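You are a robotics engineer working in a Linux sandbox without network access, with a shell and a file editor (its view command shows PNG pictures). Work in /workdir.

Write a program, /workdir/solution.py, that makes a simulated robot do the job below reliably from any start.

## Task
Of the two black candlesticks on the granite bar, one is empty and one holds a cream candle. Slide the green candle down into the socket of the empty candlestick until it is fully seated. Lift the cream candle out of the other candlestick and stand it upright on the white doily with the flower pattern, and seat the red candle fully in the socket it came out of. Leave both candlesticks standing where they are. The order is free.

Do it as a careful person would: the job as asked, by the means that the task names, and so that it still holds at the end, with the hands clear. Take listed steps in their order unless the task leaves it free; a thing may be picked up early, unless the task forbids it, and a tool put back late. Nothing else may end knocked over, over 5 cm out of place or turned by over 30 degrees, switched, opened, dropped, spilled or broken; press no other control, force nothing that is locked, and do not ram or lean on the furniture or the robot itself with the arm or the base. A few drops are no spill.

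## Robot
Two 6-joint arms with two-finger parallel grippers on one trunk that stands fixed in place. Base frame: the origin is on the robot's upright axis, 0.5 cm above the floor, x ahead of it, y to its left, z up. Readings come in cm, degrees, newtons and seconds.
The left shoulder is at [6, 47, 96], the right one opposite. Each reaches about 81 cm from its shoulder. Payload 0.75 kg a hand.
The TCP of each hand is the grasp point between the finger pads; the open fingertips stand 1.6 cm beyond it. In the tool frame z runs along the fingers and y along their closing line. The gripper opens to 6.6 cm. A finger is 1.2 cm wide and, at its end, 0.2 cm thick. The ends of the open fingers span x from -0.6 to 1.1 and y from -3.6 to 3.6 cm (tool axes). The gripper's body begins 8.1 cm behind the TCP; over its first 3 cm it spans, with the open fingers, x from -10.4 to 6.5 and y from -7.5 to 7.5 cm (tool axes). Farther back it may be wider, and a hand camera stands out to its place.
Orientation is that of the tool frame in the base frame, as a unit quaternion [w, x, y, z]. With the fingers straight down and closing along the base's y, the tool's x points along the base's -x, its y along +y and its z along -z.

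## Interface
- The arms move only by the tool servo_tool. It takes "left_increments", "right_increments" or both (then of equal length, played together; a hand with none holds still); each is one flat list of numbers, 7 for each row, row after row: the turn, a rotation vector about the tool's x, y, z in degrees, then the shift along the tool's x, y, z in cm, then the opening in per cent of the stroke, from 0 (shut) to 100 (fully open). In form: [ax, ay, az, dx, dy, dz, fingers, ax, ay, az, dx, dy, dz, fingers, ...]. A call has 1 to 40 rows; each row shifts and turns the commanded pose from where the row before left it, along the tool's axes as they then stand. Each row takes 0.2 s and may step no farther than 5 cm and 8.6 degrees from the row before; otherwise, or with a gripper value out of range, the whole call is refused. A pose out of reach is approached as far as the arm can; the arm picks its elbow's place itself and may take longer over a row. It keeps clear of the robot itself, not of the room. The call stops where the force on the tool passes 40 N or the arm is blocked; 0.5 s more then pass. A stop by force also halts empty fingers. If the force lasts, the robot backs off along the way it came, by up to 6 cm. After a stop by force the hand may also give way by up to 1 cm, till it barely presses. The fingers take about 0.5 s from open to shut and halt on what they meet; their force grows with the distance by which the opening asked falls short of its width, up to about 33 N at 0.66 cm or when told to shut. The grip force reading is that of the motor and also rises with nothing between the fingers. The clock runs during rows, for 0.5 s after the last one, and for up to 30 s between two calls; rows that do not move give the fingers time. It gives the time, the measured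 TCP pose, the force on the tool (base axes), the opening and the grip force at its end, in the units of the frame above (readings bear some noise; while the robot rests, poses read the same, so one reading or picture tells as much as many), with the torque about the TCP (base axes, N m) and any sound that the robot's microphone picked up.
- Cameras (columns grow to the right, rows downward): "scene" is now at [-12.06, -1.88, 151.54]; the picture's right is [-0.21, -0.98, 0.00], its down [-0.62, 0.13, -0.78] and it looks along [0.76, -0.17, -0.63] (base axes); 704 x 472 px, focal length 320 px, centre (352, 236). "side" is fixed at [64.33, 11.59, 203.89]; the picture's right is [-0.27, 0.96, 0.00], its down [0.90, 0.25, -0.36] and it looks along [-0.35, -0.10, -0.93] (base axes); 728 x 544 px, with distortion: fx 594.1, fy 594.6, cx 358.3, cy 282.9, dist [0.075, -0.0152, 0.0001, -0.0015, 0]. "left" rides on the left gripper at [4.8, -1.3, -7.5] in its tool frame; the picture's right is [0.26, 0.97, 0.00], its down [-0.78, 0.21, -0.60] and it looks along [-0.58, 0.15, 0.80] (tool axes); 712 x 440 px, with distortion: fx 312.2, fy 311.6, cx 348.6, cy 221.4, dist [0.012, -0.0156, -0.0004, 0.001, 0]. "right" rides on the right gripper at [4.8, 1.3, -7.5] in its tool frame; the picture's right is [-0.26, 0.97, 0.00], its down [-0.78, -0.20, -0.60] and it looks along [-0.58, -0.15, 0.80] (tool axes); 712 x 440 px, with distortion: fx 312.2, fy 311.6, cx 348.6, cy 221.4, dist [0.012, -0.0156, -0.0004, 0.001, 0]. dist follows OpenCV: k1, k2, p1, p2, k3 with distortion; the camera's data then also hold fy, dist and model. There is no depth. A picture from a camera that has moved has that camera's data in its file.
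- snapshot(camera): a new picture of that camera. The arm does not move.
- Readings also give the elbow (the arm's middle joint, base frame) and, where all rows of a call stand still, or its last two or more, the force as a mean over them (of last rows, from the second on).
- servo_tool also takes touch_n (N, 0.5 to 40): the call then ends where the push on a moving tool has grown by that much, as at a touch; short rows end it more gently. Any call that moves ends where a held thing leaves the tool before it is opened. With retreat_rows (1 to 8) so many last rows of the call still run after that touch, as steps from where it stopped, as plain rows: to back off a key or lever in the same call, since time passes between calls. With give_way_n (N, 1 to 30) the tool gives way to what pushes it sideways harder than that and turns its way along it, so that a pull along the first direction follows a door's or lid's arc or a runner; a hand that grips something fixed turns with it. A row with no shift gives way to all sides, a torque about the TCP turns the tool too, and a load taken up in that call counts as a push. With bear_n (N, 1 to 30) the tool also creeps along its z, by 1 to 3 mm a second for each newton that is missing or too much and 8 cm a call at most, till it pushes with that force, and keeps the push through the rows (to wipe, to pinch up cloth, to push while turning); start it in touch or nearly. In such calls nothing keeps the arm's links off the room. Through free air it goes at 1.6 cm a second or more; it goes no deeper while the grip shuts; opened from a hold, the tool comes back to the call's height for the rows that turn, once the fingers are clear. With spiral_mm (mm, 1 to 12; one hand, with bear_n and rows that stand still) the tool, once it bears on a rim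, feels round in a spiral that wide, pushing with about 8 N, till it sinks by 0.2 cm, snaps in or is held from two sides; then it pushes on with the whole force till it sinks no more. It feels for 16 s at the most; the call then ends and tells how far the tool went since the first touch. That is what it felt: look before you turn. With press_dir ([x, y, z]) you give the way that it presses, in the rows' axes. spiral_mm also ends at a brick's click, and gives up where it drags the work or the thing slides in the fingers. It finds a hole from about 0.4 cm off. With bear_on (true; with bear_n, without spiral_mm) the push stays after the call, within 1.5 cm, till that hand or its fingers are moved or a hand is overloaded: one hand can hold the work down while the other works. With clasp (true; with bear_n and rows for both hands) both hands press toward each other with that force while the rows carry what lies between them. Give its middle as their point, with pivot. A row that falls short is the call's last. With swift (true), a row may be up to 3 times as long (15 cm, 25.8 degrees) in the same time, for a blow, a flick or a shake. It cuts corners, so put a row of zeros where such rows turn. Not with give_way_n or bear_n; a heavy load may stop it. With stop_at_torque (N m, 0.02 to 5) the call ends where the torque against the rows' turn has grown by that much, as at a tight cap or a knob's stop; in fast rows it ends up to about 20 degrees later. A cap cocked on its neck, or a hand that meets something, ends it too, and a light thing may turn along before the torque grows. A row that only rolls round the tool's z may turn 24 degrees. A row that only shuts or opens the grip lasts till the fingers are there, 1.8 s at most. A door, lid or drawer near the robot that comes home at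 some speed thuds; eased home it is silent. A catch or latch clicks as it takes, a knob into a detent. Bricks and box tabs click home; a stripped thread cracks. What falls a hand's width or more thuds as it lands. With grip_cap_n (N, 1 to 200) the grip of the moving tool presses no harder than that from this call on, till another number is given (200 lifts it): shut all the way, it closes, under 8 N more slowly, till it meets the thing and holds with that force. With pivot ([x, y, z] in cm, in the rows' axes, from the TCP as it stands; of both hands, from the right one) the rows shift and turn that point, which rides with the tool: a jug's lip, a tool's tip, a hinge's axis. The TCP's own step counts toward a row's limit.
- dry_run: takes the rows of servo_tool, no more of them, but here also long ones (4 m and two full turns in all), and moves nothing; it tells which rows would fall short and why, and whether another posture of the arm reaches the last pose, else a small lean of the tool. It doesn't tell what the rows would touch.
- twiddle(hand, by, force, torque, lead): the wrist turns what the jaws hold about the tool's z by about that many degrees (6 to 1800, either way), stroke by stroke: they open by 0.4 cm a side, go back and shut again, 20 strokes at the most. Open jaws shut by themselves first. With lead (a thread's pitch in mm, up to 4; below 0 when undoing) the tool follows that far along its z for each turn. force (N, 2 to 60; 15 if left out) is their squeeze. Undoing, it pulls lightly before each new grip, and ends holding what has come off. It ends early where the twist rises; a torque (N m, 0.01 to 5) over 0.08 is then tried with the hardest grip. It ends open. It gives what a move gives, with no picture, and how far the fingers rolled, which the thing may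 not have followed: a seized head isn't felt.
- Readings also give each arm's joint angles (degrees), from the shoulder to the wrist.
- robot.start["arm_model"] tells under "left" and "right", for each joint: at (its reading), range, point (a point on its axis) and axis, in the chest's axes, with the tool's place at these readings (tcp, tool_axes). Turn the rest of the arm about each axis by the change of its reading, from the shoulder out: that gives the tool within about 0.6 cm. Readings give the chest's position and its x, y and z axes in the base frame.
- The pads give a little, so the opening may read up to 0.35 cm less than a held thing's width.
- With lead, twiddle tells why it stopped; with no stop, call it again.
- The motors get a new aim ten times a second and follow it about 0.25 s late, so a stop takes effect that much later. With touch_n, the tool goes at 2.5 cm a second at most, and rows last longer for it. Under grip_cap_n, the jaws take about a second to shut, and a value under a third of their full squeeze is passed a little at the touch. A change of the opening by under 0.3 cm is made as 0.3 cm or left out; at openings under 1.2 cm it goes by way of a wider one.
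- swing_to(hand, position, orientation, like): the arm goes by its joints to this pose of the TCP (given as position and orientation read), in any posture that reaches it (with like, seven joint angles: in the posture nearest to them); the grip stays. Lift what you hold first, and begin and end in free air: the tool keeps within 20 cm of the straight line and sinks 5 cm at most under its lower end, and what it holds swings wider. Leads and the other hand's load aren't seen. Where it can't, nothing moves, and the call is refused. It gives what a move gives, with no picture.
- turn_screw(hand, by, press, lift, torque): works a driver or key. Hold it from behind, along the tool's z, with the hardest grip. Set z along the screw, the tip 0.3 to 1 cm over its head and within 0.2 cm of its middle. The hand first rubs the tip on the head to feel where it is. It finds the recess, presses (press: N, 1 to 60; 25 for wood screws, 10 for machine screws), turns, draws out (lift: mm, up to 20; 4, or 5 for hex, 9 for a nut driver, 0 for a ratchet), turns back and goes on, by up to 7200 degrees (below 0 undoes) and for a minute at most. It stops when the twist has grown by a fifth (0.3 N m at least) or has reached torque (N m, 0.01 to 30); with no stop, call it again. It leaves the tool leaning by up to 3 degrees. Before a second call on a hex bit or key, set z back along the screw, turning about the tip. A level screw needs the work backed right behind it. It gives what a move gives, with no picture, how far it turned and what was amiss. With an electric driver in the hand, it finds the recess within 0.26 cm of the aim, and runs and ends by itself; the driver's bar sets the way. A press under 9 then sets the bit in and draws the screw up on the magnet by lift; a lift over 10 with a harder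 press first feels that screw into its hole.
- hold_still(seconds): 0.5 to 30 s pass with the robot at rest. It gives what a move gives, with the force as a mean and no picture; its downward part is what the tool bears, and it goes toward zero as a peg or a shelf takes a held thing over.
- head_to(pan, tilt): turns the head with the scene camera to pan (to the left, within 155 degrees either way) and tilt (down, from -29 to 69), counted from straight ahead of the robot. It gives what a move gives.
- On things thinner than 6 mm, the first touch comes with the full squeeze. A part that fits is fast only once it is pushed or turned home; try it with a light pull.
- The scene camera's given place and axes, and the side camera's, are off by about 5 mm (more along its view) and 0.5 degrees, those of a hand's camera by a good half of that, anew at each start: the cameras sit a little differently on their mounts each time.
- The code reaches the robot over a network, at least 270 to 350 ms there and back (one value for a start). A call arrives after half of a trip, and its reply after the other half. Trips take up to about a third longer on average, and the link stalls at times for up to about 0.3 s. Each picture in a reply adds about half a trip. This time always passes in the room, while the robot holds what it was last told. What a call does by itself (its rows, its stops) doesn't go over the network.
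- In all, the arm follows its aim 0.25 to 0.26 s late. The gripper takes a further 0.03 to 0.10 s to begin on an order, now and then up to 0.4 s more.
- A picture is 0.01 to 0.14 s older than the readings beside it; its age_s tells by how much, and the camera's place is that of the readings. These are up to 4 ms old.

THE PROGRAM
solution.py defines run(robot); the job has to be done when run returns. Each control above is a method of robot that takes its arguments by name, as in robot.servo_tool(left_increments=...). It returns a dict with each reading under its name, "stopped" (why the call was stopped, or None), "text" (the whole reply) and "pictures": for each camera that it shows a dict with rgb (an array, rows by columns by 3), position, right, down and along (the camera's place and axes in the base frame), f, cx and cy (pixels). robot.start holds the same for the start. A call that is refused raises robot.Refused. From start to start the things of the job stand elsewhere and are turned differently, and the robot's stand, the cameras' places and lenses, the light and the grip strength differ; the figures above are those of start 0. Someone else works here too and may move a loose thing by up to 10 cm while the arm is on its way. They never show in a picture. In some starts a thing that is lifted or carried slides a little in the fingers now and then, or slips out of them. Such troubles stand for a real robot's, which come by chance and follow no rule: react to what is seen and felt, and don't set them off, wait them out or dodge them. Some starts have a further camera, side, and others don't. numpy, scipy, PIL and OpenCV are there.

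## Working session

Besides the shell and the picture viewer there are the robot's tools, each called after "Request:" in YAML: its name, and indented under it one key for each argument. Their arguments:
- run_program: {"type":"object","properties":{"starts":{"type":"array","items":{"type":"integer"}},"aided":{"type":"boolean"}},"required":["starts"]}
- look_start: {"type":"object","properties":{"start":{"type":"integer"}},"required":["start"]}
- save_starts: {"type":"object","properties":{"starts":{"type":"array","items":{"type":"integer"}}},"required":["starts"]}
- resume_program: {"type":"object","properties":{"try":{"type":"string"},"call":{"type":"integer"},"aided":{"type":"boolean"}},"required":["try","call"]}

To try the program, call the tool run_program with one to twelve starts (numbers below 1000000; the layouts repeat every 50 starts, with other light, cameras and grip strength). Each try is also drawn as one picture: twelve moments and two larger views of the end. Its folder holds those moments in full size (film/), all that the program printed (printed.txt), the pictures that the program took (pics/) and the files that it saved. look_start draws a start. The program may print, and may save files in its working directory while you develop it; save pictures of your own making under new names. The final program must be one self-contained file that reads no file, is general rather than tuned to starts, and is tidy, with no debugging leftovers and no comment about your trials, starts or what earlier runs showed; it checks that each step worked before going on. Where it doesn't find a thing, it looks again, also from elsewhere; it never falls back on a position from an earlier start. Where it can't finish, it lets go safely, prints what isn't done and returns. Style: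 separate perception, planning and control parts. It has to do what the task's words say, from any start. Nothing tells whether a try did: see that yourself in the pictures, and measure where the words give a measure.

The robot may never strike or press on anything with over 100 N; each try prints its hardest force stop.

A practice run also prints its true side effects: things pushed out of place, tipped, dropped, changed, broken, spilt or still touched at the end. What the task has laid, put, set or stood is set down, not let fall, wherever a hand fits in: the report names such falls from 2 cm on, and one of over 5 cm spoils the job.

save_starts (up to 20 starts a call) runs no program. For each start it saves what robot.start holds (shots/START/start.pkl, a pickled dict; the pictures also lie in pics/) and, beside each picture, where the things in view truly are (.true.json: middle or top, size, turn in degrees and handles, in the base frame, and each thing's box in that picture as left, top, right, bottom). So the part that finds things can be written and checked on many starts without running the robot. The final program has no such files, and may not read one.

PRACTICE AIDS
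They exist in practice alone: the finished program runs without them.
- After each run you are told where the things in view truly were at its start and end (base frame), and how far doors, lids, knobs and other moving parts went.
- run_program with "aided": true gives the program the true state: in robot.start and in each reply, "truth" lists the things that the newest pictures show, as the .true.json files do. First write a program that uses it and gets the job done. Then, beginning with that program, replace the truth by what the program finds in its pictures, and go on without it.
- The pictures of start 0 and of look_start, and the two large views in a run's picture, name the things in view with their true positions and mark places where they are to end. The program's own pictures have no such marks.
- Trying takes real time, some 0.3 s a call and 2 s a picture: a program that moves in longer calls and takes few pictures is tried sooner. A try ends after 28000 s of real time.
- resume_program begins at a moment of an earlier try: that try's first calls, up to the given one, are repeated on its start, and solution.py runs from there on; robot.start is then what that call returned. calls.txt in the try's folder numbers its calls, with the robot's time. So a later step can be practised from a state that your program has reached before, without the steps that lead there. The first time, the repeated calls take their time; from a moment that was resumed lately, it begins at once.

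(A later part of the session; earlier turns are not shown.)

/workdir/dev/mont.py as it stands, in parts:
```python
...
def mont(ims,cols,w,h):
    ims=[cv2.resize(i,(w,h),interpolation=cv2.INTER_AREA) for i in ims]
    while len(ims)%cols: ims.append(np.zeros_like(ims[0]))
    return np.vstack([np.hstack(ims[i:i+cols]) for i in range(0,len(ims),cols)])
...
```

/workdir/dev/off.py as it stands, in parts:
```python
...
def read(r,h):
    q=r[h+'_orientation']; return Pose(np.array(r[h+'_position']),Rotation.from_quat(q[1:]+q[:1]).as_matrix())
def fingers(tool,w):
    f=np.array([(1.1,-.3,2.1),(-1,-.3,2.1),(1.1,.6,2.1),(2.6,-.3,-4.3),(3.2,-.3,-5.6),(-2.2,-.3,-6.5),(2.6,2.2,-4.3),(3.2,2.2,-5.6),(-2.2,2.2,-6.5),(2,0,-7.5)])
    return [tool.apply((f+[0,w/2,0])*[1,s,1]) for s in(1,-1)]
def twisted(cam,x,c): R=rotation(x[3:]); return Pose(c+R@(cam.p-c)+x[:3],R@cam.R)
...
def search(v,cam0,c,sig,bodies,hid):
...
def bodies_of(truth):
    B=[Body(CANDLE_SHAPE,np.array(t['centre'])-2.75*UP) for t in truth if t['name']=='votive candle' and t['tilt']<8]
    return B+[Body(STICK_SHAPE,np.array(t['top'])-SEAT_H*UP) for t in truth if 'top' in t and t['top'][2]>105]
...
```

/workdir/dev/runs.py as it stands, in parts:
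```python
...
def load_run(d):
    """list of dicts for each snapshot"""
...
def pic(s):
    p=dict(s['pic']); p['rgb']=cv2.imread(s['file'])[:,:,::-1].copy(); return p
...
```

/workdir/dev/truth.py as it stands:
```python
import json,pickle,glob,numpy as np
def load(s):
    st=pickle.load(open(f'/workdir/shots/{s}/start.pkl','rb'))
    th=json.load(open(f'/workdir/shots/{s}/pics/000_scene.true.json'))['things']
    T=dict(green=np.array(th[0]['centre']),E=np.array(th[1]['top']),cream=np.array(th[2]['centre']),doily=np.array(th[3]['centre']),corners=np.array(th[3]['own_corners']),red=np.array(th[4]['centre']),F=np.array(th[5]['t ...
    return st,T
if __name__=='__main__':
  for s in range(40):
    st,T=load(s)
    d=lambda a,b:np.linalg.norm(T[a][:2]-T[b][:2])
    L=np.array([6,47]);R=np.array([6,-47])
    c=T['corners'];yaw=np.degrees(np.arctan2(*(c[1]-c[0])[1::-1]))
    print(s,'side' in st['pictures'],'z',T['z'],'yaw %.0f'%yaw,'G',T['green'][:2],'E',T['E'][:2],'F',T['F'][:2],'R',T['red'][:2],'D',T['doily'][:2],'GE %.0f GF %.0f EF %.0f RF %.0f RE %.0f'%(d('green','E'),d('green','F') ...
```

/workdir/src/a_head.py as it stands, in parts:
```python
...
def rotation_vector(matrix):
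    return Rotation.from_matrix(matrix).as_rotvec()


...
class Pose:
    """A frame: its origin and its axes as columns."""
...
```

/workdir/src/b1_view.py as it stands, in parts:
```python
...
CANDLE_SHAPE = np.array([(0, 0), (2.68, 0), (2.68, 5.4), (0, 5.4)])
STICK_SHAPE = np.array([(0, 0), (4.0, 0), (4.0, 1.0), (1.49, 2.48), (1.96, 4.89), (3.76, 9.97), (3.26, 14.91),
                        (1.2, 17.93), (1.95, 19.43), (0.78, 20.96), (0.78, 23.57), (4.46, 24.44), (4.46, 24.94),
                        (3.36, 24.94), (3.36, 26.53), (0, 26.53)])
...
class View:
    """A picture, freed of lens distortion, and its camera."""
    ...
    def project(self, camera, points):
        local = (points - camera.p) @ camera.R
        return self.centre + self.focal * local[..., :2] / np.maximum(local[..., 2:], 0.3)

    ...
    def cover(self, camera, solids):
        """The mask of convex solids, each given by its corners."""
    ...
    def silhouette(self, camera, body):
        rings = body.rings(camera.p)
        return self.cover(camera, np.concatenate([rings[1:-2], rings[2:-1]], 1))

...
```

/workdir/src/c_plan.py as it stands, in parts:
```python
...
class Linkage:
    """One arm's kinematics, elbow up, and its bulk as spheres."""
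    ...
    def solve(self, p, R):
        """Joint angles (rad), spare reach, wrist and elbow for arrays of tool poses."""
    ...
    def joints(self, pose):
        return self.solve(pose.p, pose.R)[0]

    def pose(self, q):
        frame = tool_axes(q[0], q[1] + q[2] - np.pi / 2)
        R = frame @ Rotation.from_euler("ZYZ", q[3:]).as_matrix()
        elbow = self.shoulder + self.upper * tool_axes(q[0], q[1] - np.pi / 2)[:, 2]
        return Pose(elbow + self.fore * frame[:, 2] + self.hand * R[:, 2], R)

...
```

```bash
cd /workdir && cat > dev/jo.py <<'E'
from off import *
res=pickle.load(open('dev/off.pkl','rb'))
from itertools import groupby
def screw(L,q,c):
    P=L.pose(q); J=[]
    for i in range(6):
        Q=L.pose(q+1e-5*np.eye(6)[i]); w=rotation_vector(Q.R@P.R.T)/1e-5; v=(Q.p-P.p)/1e-5+np.cross(w,c-P.p); J.append(np.r_[v,w])
    return np.array(J).T
for d in sorted({r['d'] for r in res}):
    log,_=load_run(d); st=log[0][2]
    for h in['left','right']:
        R=[r for r in res if r['d']==d and r['s']['cam']==h and r['q']>.52 and ' at' not in r['s']['tag']]
        if not R: continue
        L=Linkage(h,st); A=[];b=[];W=[]
        for r in R:
            T=read(r['s']['read'],h); q=L.joints(T); cam=Pose(np.array(r['s']['pic']['position']),None)
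            M=np.zeros((6,6)); M[:3,:3]=T.R; M[3:,3:]=T.R; M[:3,3:]=np.cross(T.R.T,r['c']-cam.p).T
            A.append(np.c_[screw(L,q,r['c']),M]); b.append(r['x']); W.append(np.linalg.inv(r['C']+np.diag(np.r_[[.04]*3,np.radians([.1]*3)]**2)))
        sig=np.r_[np.radians([1,1,1,3,3,3]),.2,.2,.2,np.radians([.3]*3)]
        H=np.diag(1/sig**2)+sum(a.T@w@a for a,w in zip(A,W)); x=np.linalg.solve(H,sum(a.T@w@y for a,w,y in zip(A,W,b)))
        print(d,h,'joints',np.degrees(x[:6]),'mount',x[6:9],np.degrees(x[9:]))
        for r,a,w,y in zip(R,A,W,b):
            e=y-a@x; T=read(r['s']['read'],h)
            print('   ',r['s']['tag'].ljust(11),'chi2 %5.1f'%(e@w@e),'tcp',e[:3]+np.cross(e[3:],T.p-r['c']),'rot',np.degrees(T.R.T@e[3:]))
E
python3 dev/jo.py; python3 - <<'E'
import sys; sys.path.insert(0,'/workdir/dev')
from truth import *
st,T=load(0); print(st['arm_model']['left']); print([ (k,type(v)) for k,v in st['pictures']['left'].items()])
E
```

```text
runs/004_start0 left joints [-0.51 -0.3   0.99 -0.71 -0.83 -0.95] mount [ 0.25  0.15 -0.05] [ 0.13 -0.22 -0.05]
    green pre9  chi2   1.8 tcp [-0.05 -0.01  0.03] rot [ 0.04  0.09 -0.02]
    green pre4  chi2   1.9 tcp [ 0.05  0.01 -0.03] rot [-0.05 -0.09  0.01]
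runs/004_start0 right joints [ 1.26 -0.31  1.46 -1.84 -0.98 -0.45] mount [0.24 0.17 0.04] [ 0.12 -0.12 -0.02]
    cream pre9  chi2   1.0 tcp [-0.05  0.01  0.  ] rot [ 0.02 -0.03 -0.06]
    cream pre4  chi2   0.5 tcp [ 0.03 -0.01 -0.01] rot [0.05 0.   0.01]
runs/005_start2 left joints [ 0.79  0.13 -0.25 -2.42  0.51  3.67] mount [-0.17  0.14  0.24] [ 0.3  -0.04  0.02]
    green pre9  chi2   0.8 tcp [ 0.02 -0.    0.02] rot [ 0.01  0.03 -0.07]
    green pre4  chi2   1.0 tcp [-0.01  0.02 -0.01] rot [ 0.05 -0.1   0.07]
    green back  chi2   1.6 tcp [-0.1  -0.28  0.02] rot [-1.63  0.2  -1.38]
runs/005_start2 right joints [ 0.15 -0.69  1.22  1.9  -2.68 -2.15] mount [ 0.53  0.05 -0.34] [ 1.   -0.23 -0.  ]
    cream pre9  chi2   3.1 tcp [-0.03  0.04  0.03] rot [ 0.13 -0.06 -0.2 ]
    cream pre4  chi2   2.3 tcp [-0.03 -0.    0.02] rot [ 0.08 -0.04 -0.18]
    red pre9    chi2   6.3 tcp [-0.08  0.07  0.  ] rot [ 0.33 -0.17  0.95]
    red pre4    chi2  11.8 tcp [-0.03 -0.06 -0.11] rot [ 0.49 -0.5   0.88]
runs/005_start4 left joints [-0.16  0.65 -0.46  1.7   0.52  2.14] mount [-0.18  0.06  0.25] [ 0.27 -0.    0.02]
    green pre9  chi2   0.3 tcp [-0.01  0.01 -0.01] rot [0.01 0.06 0.01]
    green pre4  chi2   0.8 tcp [-0.01 -0.02  0.02] rot [-0.04 -0.06  0.05]
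    green back  chi2   3.7 tcp [ 0.12 -0.02 -0.01] rot [ 0.32  0.09 -0.02]
runs/005_start4 right joints [-0.68  0.04 -0.14  1.93  0.3  -1.47] mount [0.23 0.25 0.08] [ 0.22 -0.04 -0.05]
    cream pre9  chi2   2.0 tcp [-0.05  0.01 -0.05] rot [ 0.09 -0.05 -0.  ]
    cream pre4  chi2   1.7 tcp [-0.01  0.02 -0.05] rot [ 0.03 -0.05  0.01]
    cream back  chi2   2.5 tcp [0.11 0.07 0.12] rot [0.12 0.86 0.73]
    red pre9    chi2   5.5 tcp [ 0.03 -0.06  0.08] rot [-0.29  0.13 -0.1 ]
    red pre4    chi2   3.2 tcp [ 0.02 -0.06  0.02] rot [-0.3  -0.04  0.08]
    red back    chi2   4.0 tcp [-0.05  0.05 -0.03] rot [ 0.13 -0.02 -0.07]
runs/005_start7 left joints [ 3.15  0.94 -0.71 -2.81  1.68 -0.08] mount [-0.17  0.09  0.17] [ 0.03  0.17 -0.01]
    green pre4  chi2   0.3 tcp [0.02 0.   0.01] rot [ 0.06  0.07 -0.01]
runs/005_start7 right joints [-0.81  0.52 -0.61  1.96  1.25 -1.11] mount [ 0.05 -0.   -0.09] [-0.1  -0.22 -0.01]
    cream pre9  chi2   2.4 tcp [-0.01  0.04 -0.05] rot [ 0.   -0.04 -0.2 ]
    cream pre4  chi2  28.8 tcp [-0.06  0.08 -0.04] rot [ 1.03 -0.06  0.79]
    red pre9    chi2   4.1 tcp [ 0.01 -0.05  0.04] rot [-0.14  0.14  0.08]
    red pre4    chi2   2.6 tcp [0.03 0.   0.06] rot [-0.07  0.03  0.  ]
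    red back    chi2   1.5 tcp [-0.02 -0.05  0.  ] rot [-0.03 -0.04 -0.12]
runs/005_start8 left joints [-0.78 -1.12  0.52  1.07 -1.98 -0.88] mount [ 0.09 -0.16  0.6 ] [-0.64  0.38  0.02]
    green pre9  chi2   1.8 tcp [ 0.01 -0.01  0.06] rot [-0.06  0.01 -0.03]
    green pre4  chi2   5.1 tcp [-0.02 -0.06 -0.06] rot [-0.11 -0.03  0.04]
    green back  chi2   2.9 tcp [ 0.01  0.07 -0.04] rot [0.15 0.02 0.01]
runs/005_start8 right joints [ 1.13  0.73 -1.07 -3.13  1.32 -4.38] mount [ 0.33 -0.05 -0.13] [-0.01  0.6  -0.02]
    cream pre9  chi2   1.3 tcp [ 0.02 -0.03 -0.03] rot [-0.08 -0.03 -0.07]
    cream pre4  chi2   0.7 tcp [ 0.02 -0.02 -0.01] rot [ 0.01  0.03 -0.09]
    red pre9    chi2   6.2 tcp [-0.05 -0.06  0.01] rot [-0.29  0.05  1.04]
    red pre4    chi2   2.4 tcp [-0.04  0.04  0.02] rot [0.11 0.15 0.02]
{'at': [-0.16, -19.29, 0.0, 90.99, -0.01, 108.85, -0.16], 'range': [[-175.0, 175.0], [-104.0, 70.0], [0.0, 0.0], [2.0, 178.0], [-175.0, 175.0], [-105.0, 126.0], [-175.0, 175.0]], 'point': [[6.0, 47.0, -4.8], [6.0, 47.0, 0.0], [6.0, 47.0, 0.0], [1.71, 46.99, 30.28], [20.7, 47.04, 36.56], [30.2, 47.07, 39.7], [30.09, 47.07, 29.23]], 'axis': [[0.0, 0.0, -1.0], [-0.0027, 1.0, 0.0], [0.0, 0.0, 0.0], [-0.0027, 1.0, 0.0], [-0.9494, -0.0026, -0.3139], [-0.0028, 1.0, 0.0002], [0.0098, -0.0002, 1.0]], 'slides': [False, False, False, False, False, False, False], 'tcp': [30.01, 47.07, 19.73], 'tool_axes': [[-1.0, -0.0008, 0.009], [-0.0008, 1.0, 0.0002], [-0.009, 0.0002, -1.0]]}
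[('position', <class 'numpy.ndarray'>), ('right', <class 'numpy.ndarray'>), ('down', <class 'numpy.ndarray'>), ('along', <class 'numpy.ndarray'>), ('f', <class 'float'>), ('cx', <class 'float'>), ('cy', <class 'float'>), ('fy', <class 'float'>), ('dist', <class 'numpy.ndarray'>), ('model', <class 'str'>), ('age_s', <class 'float'>), ('rgb', <class 'numpy.ndarray'>)]
```

```bash
cd /workdir && cut -c1-230 runs/004_start0/printed.txt | head -42; cut -c1-150 runs/004_start0/calls.txt | head -24
```

```text
Transfer(cost=np.float64(0.07247863774892438), side='left', pitch=np.float64(0.6632251157578453), take_heading=np.float64(-0.4006811814919392), put_heading=np.float64(-0.6486205179939731), goal=array([ 52.7,  11.6, 111.6]))
green pre9 lag [-0.28 -0.23 -0.3 ] [-0.44  0.33  0.33  1.01 -0.36 -0.95] candle-tcp [ 6.25 -3.   -5.84] tilt 0 w 6.61 0.0 F [0.0, 0.6, 6.3]
green pre4 lag [ 0.18 -0.54  0.28] [ 0.02  0.33 -0.93  0.02 -0.35 -0.1 ] candle-tcp [ 3.45 -1.92 -2.49] tilt 0 w 6.61 0.1 F [-7.9, 9.6, 1.8]
green at lag [ 0.2  -0.38  0.26] [ 0.11  0.14 -0.66  0.28 -0.39 -0.43] candle-tcp [ 0.2  -0.38  0.26] tilt 0 w 6.61 0.1 F [-8.9, 10.5, 3.2]
green shut lag [ 0.13 -0.28  0.3 ] [ 0.03 -0.04 -0.44  0.25 -0.21 -0.16] candle-tcp [ 0.13 -0.28  0.4 ] tilt 0 w 5.27 32.1 F [-4.9, 5.9, 3.2]
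green lifted lag [ 0.2  -0.32  2.01] [ 0.03 -2.09 -0.51 -0.03 -0.09 -0.24] candle-tcp [ 0.1  -0.32  0.41] tilt 1 w 5.27 32.9 F [-1.1, 1.1, -10.2]
   STOPPED stopped in row 9 (left hand): the held thing left the tool; the commanded pose is now the measured one
   SOUND ['heard: thud']
green view lag [0. 0. 0.] [0. 0. 0. 0. 0. 0.] candle-tcp [ -2.78  -3.63 -11.87] tilt 0 w 0.0 24.2 F [-3.3, 5.2, -1.9]
green dz 4.0 err [-17.5    2.3  -25.15] lag [ 2.86 -0.37  3.49] [ 1.77  1.99 -4.94 -1.04  3.76  2.13] candle-tcp [-17.42  -1.7  -37.53] tilt 0 w 0.0 24.4 F [-9.5, 6.0, -7.9]
green dz 2.6 err [-17.5    2.3  -25.15] lag [20.24 -2.61 31.74] [ 9.88 -1.72 -6.3  -7.31  7.44  7.87] candle-tcp [-17.54  -1.64 -37.03] tilt 0 w 0.0 24.1 F [-9.0, 5.8, -8.6]
green dz 2.0 err [-17.5    2.3  -25.15] lag [37.79 -5.02 58.64] [ 14.37  -4.04  -4.37 -10.62   7.96  10.32] candle-tcp [-17.49  -1.75 -37.28] tilt 0 w 0.0 23.8 F [-9.3, 6.4, -8.5]
green dz 1.0 err [-17.5    2.3  -25.15] lag [55.26 -7.47 84.72] [ 17.13  -4.76  -4.1  -12.75   8.45  11.89] candle-tcp [-17.52  -1.9  -37.35] tilt 0 w 0.0 23.7 F [-8.2, 5.1, -4.9]
green dz 0.3 err [-17.5    2.3  -25.15] lag [ 72.73  -9.81 110.17] [ 19.17  -6.04  -2.11 -14.45   7.73  12.97] candle-tcp [-17.55  -1.94 -37.35] tilt 0 w 0.0 24.2 F [-5.8, 3.4, -4.2]
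green dz 0.0 err [-17.5    2.3  -25.15] lag [ 90.17 -12.2  135.24] [ 20.48  -5.71  -2.93 -15.4    8.49  13.78] candle-tcp [-17.61  -2.03 -37.43] tilt 0 w 0.0 23.9 F [-5.2, 1.9, -1.7]
green open lag [ 90.46 -12.34 134.72] [ 20.53  -5.77  -1.7  -15.34   7.78  13.88] candle-tcp [-17.32  -2.17 -37.95] tilt 0 w 6.59 0.1 F [-2.5, 2.3, 0.2]
green END [-17.5    2.3  -25.15] 0
Transfer(cost=np.float64(0.4110689726479907), side='right', pitch=np.float64(0.8028514559173916), take_heading=np.float64(0.875245703092076), put_heading=np.float64(0.41589865411786053), goal=array([ 69.967762  , -18.74785449,  86
cream pre9 lag [0.31 0.09 0.42] [-0.67  0.09 -0.41  0.92 -0.78 -0.48] candle-tcp [ 4.32  4.89 -6.05] tilt 0 w 6.61 0.1 F [-6.9, -8.4, -8.7]
cream pre4 lag [ 0.48 -0.03 -0.13] [-0.91  0.3   0.08  1.05 -0.68 -0.59] candle-tcp [ 2.48  2.37 -3.37] tilt 0 w 6.61 0.0 F [-0.3, 0.4, 7.2]
cream at lag [ 0.36 -0.16 -0.11] [-0.79 -0.03  0.42  0.95 -0.78 -0.55] candle-tcp [ 0.36 -0.06 -0.11] tilt 0 w 6.61 0.0 F [-0.3, 1.5, 5.3]
cream shut lag [ 0.17 -0.11 -0.07] [-0.72  0.03  0.09  1.4  -0.12 -0.94] candle-tcp [-0.13  0.29  0.03] tilt 1 w 5.27 33.0 F [2.8, 3.5, 9.7]
cream lifted lag [0.18 0.03 0.52] [-0.53  0.1  -0.8   1.03 -0.01 -0.77] candle-tcp [-0.22  0.33 -1.98] tilt 3 w 5.29 33.8 F [-7.6, -10.5, -11.9]
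   STOPPED stopped in row 23 (right hand): the held thing left the tool; the commanded pose is now the measured one
cream view lag [0. 0. 0.] [0. 0. 0. 0. 0. 0.] candle-tcp [ -1.15  -6.33 -16.15] tilt 90 w 0.0 19.0 F [16.1, 7.5, 1.9]
cream dz 4.0 err [-15.37  -7.75  -0.15] lag [6.28 2.92 0.07] [-0.18  5.82 -6.27 -0.11  1.52  0.03] candle-tcp [-10.24 -11.16 -20.23] tilt 90 w 0.0 19.1 F [-13.1, -7.4, -4.8]
cream dz 2.6 err [-15.37  -7.75  -0.15] lag [21.57 10.66  2.77] [-0.21  9.01 -5.73  0.09 -1.98 -0.39] candle-tcp [-10.32 -11.17 -20.28] tilt 90 w 0.0 19.7 F [-9.5, -5.0, -2.2]
cream dz 2.0 err [-15.37  -7.75  -0.15] lag [36.87 18.39  5.02] [-0.21 10.31 -3.26  0.12 -5.86 -0.58] candle-tcp [-10.38 -11.2  -20.18] tilt 90 w 0.0 19.8 F [-7.2, -4.1, -1.7]
cream dz 1.0 err [-15.37  -7.75  -0.15] lag [52.11 26.07  6.35] [-0.25 12.31 -3.03  0.29 -7.96 -0.91] candle-tcp [-10.51 -11.27 -20.  ] tilt 90 w 0.0 19.2 F [-4.2, -2.4, 0.8]
cream dz 0.3 err [-15.37  -7.75  -0.15] lag [67.42 33.79  6.94] [ -0.23  12.71   0.     0.32 -11.5   -1.07] candle-tcp [-10.57 -11.3  -19.86] tilt 90 w 0.0 19.5 F [-3.1, -1.9, 1.4]
cream dz 0.0 err [-15.37  -7.75  -0.15] lag [82.75 41.52  7.13] [ -0.24  14.36   0.     0.4  -13.14  -1.23] candle-tcp [-10.61 -11.32 -19.82] tilt 90 w 0.0 19.1 F [-2.7, -1.2, 2.5]
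cream open lag [82.75 41.53  7.12] [ -0.23  14.37   0.     0.39 -13.16  -1.22] candle-tcp [-10.61 -11.31 -19.83] tilt 90 w 6.59 0.0 F [-1.8, -1.1, -0.1]
cream END [-15.37  -7.75  -0.15] 90
Transfer(cost=np.float64(0.8282819070974548), side='right', pitch=np.float64(1.0821041362364843), take_heading=np.float64(1.2124731494099894), put_heading=np.float64(0.875245703092076), goal=array([ 36.3, -10.7, 111.6]))
red pre9 lag [ 30.37  16.85 -10.43] [  7.98 104.45 -80.65  -9.4   26.35 -20.56] candle-tcp [ 31.85  20.81 -18.38] tilt 0 w 6.59 0.1 F [1.5, -0.3, 7.0]
red pre4 lag [ 27.6   16.54 -13.68] [ -5.85  96.34 -81.37  12.36  40.37 -42.1 ] candle-tcp [ 28.34  18.52 -17.65] tilt 0 w 6.59 0.0 F [-5.0, -4.7, 5.5]
red at lag [ 24.93  16.13 -15.69] [ -6.45  87.3  -82.65  12.86  49.64 -42.27] candle-tcp [ 24.93  16.13 -15.69] tilt 0 w 6.59 0.0 F [-7.4, -4.7, -3.4]
red shut lag [ 24.87  16.1  -15.76] [ -6.59  87.14 -82.44  16.82  49.57 -46.37] candle-tcp [ 24.87  16.1  -15.76] tilt 0 w 0.0 24.4 F [-7.3, -6.1, -3.7]
red lifted lag [ 27.04  17.57 -14.16] [ -6.24  94.02 -83.92  18.76  43.22 -47.17] candle-tcp [ 27.04  17.57 -18.16] tilt 0 w 0.0 24.3 F [3.5, 2.3, -7.5]
red view lag [16.45 16.84  8.11] [  8.42  77.6  -81.93  -1.77  49.64  -4.65] candle-tcp [ 31.7   20.98 -20.94] tilt 0 w 0.0 24.4 F [4.2, 2.7, -6.3]
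red dz 4.0 err [ 17.8   -4.5  -25.05] lag [ 0.87 21.61 35.97] [ 246.55   83.15 -136.54   71.99  -18.86  -78.18] candle-tcp [ 33.92  21.25 -22.13] tilt 0 w 0.0 24.8 F [4.0, 0.0, -5.5]
red dz 2.6 err [ 17.8   -4.5  -25.05] lag [-14.62  25.98  62.56] [ -73.36   73.27 -133.86   40.82   -6.94  -71.41] candle-tcp [ 36.23  21.12 -23.19] tilt 0 w 0.0 24.7 F [5.5, -2.4, -4.5]
1 1.3 s head_to
2 1.7 s snapshot
3 8.9 s servo_tool
4 9.2 s snapshot
5 10.8 s servo_tool
6 11.2 s snapshot
7 13.2 s servo_tool
8 13.5 s snapshot
9 14.1 s snapshot
10 16.1 s servo_tool
11 16.5 s snapshot
12 18.5 s servo_tool
13 18.9 s snapshot
14 22.6 s servo_tool
15 23.0 s snapshot
16 30.1 s servo_tool
17 31.2 s servo_tool
18 32.2 s servo_tool
19 33.3 s servo_tool
20 33.6 s snapshot
21 34.2 s snapshot
22 35.4 s servo_tool
23 36.6 s servo_tool
24 37.6 s servo_tool
```

```bash
cd /workdir && cat > dev/col.py <<'E'
from off import *
from truth import load
import collections
S=collections.defaultdict(list); ims=[]
def grab(v,cam,B,names,hid,key):
    h=hid.copy()
    white=np.median(v.rgb[v.rgb.min(-1)>=np.percentile(v.rgb.min(-1),75)],axis=0)
    for b,n in sorted(zip(B,names),key=lambda bn:np.linalg.norm((bn[0].foot-cam.p)[:2])-(bn[0].shape is CANDLE_SHAPE)):
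        m=v.silhouette(cam,b); k=(cv2.erode(m,np.ones((5,5)))>0)&(h==0); h|=cv2.dilate(m,np.ones((5,5)))
        if k.sum()>40: c=v.rgb[k]; c=c[np.random.choice(len(c),100)]; S[n,key].append(np.c_[c,np.tile(white,(100,1))])
for k in range(40):
    st,T=load(k)
    for c in['scene','side']:
        v=View(st['pictures'][c]); sig=np.r_[.5,.5,.5,np.radians([.5,.5,.5])]; B=bodies_of(T['all']); hid=v.valid*0
        x=search(v,v.stated,v.stated.p,sig,B,hid)[0]; cam=twisted(v.stated,x,v.stated.p); grab(v,cam,B,['green','cream','red','black','black'],hid,c)
        if k%5==0:
            u=v.project(cam,np.array([50,-3,95.])).astype(int); im=cv2.getRectSubPix(v.rgb.astype(np.uint8),(340,260),tuple(map(float,u)))[:,:,::-1]; ims.append(im)
for r in pickle.load(open('dev/off.pkl','rb')):
    s=r['s']
    if r['q']<.55 or 'pre' not in s['tag']: continue
    v=View(pic(s)); T=read(s['read'],s['cam']); cam=twisted(v.stated,r['x'],r['c']); B=bodies_of(s['truth'])
    near=min((b for b in B if b.shape is CANDLE_SHAPE),key=lambda b:np.linalg.norm(b.foot-T.p))
    grab(v,cam,B,[s['tag'].split()[0] if b is near else 'black' if b.shape is STICK_SHAPE else 'x' for b in B],v.cover(v.stated,fingers(T,6.6)),'hand')
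for k in sorted(S):
    c=np.concatenate(S[k]); n=(c[:,:3]+3)/c[:,3:]; l=np.log(n); pc=lambda a:np.percentile(a,[1,10,50,90,99])
    print(k,'g-r',pc(l[:,1]-l[:,0]),'g-b',pc(l[:,1]-l[:,2]),'v',pc(n.max(1)),'white',pc(c[:,4]))
cv2.imwrite('dev/m.png',mont(ims,4,380,290))
E
python3 dev/col.py
```

```text
('black', 'hand') g-r [-0.49 -0.31 -0.14 -0.02  0.12] g-b [-0.19 -0.06  0.04  0.23  0.48] v [0.02 0.04 0.14 0.5  0.91] white [151.51 167.99 184.02 208.06 218.23]
('black', 'scene') g-r [-0.67 -0.36 -0.18 -0.04  0.21] g-b [-0.18 -0.03  0.1   0.36  0.67] v [0.02 0.04 0.11 0.28 0.54] white [ 95.  165.  185.  200.6 219. ]
('black', 'side') g-r [-0.41 -0.26 -0.15 -0.04  0.33] g-b [-0.16 -0.07  0.01  0.17  0.51] v [0.04 0.07 0.13 0.24 0.46] white [148.27 169.9  181.72 196.81 218.94]
('cream', 'hand') g-r [-0.38 -0.13 -0.03 -0.    0.03] g-b [-0.08 -0.02  0.03  0.08  0.27] v [0.04 0.13 0.73 1.27 1.48] white [151.51 157.45 179.45 203.18 216.38]
('cream', 'scene') g-r [-0.37 -0.05 -0.03  0.    0.04] g-b [-0.06 -0.03  0.01  0.04  0.16] v [0.04 0.75 1.06 1.28 1.37] white [ 95.  165.  185.  200.6 219. ]
('cream', 'side') g-r [-0.03 -0.01  0.02  0.04  0.06] g-b [-0.15 -0.13 -0.08 -0.04 -0.02] v [0.58 0.95 1.32 1.44 1.53] white [148.27 169.9  181.72 196.81 218.94]
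('green', 'hand') g-r [0.5  0.63 0.77 0.82 0.87] g-b [0.52 0.67 0.81 0.89 0.96] v [0.33 0.42 0.64 1.   1.13] white [167.99 167.99 187.07 218.23 218.23]
('green', 'scene') g-r [0.54 0.68 0.75 0.84 0.96] g-b [0.47 0.67 0.77 0.86 1.01] v [0.48 0.61 0.97 1.13 1.22] white [ 95.  165.  185.  200.6 219. ]
('green', 'side') g-r [0.49 0.63 0.73 0.78 0.92] g-b [0.26 0.44 0.61 0.7  0.86] v [0.42 0.81 1.08 1.2  1.31] white [148.27 169.9  181.72 196.81 218.94]
('red', 'hand') g-r [-1.67 -1.32 -0.9  -0.42 -0.23] g-b [-0.38 -0.21 -0.1  -0.04  0.  ] v [0.26 0.3  0.39 0.76 1.  ] white [171.05 171.05 208.06 216.75 216.75]
('red', 'scene') g-r [-1.44 -1.2  -1.04 -0.81 -0.63] g-b [-0.32 -0.24 -0.17 -0.1  -0.06] v [0.4  0.48 0.62 0.74 0.78] white [ 95. 165. 185. 206. 219.]
('red', 'side') g-r [-1.23 -1.18 -1.09 -0.49 -0.24] g-b [-0.38 -0.34 -0.28 -0.14 -0.09] v [0.51 0.62 0.69 0.75 0.82] white [148.27 169.9  181.72 196.81 218.94]
('x', 'hand') g-r [-1.27 -1.05 -0.04  0.72  0.76] g-b [-0.32 -0.19  0.06  0.74  0.78] v [0.07 0.16 0.75 1.04 1.28] white [171.05 171.58 196.5  216.9  218.23]
```

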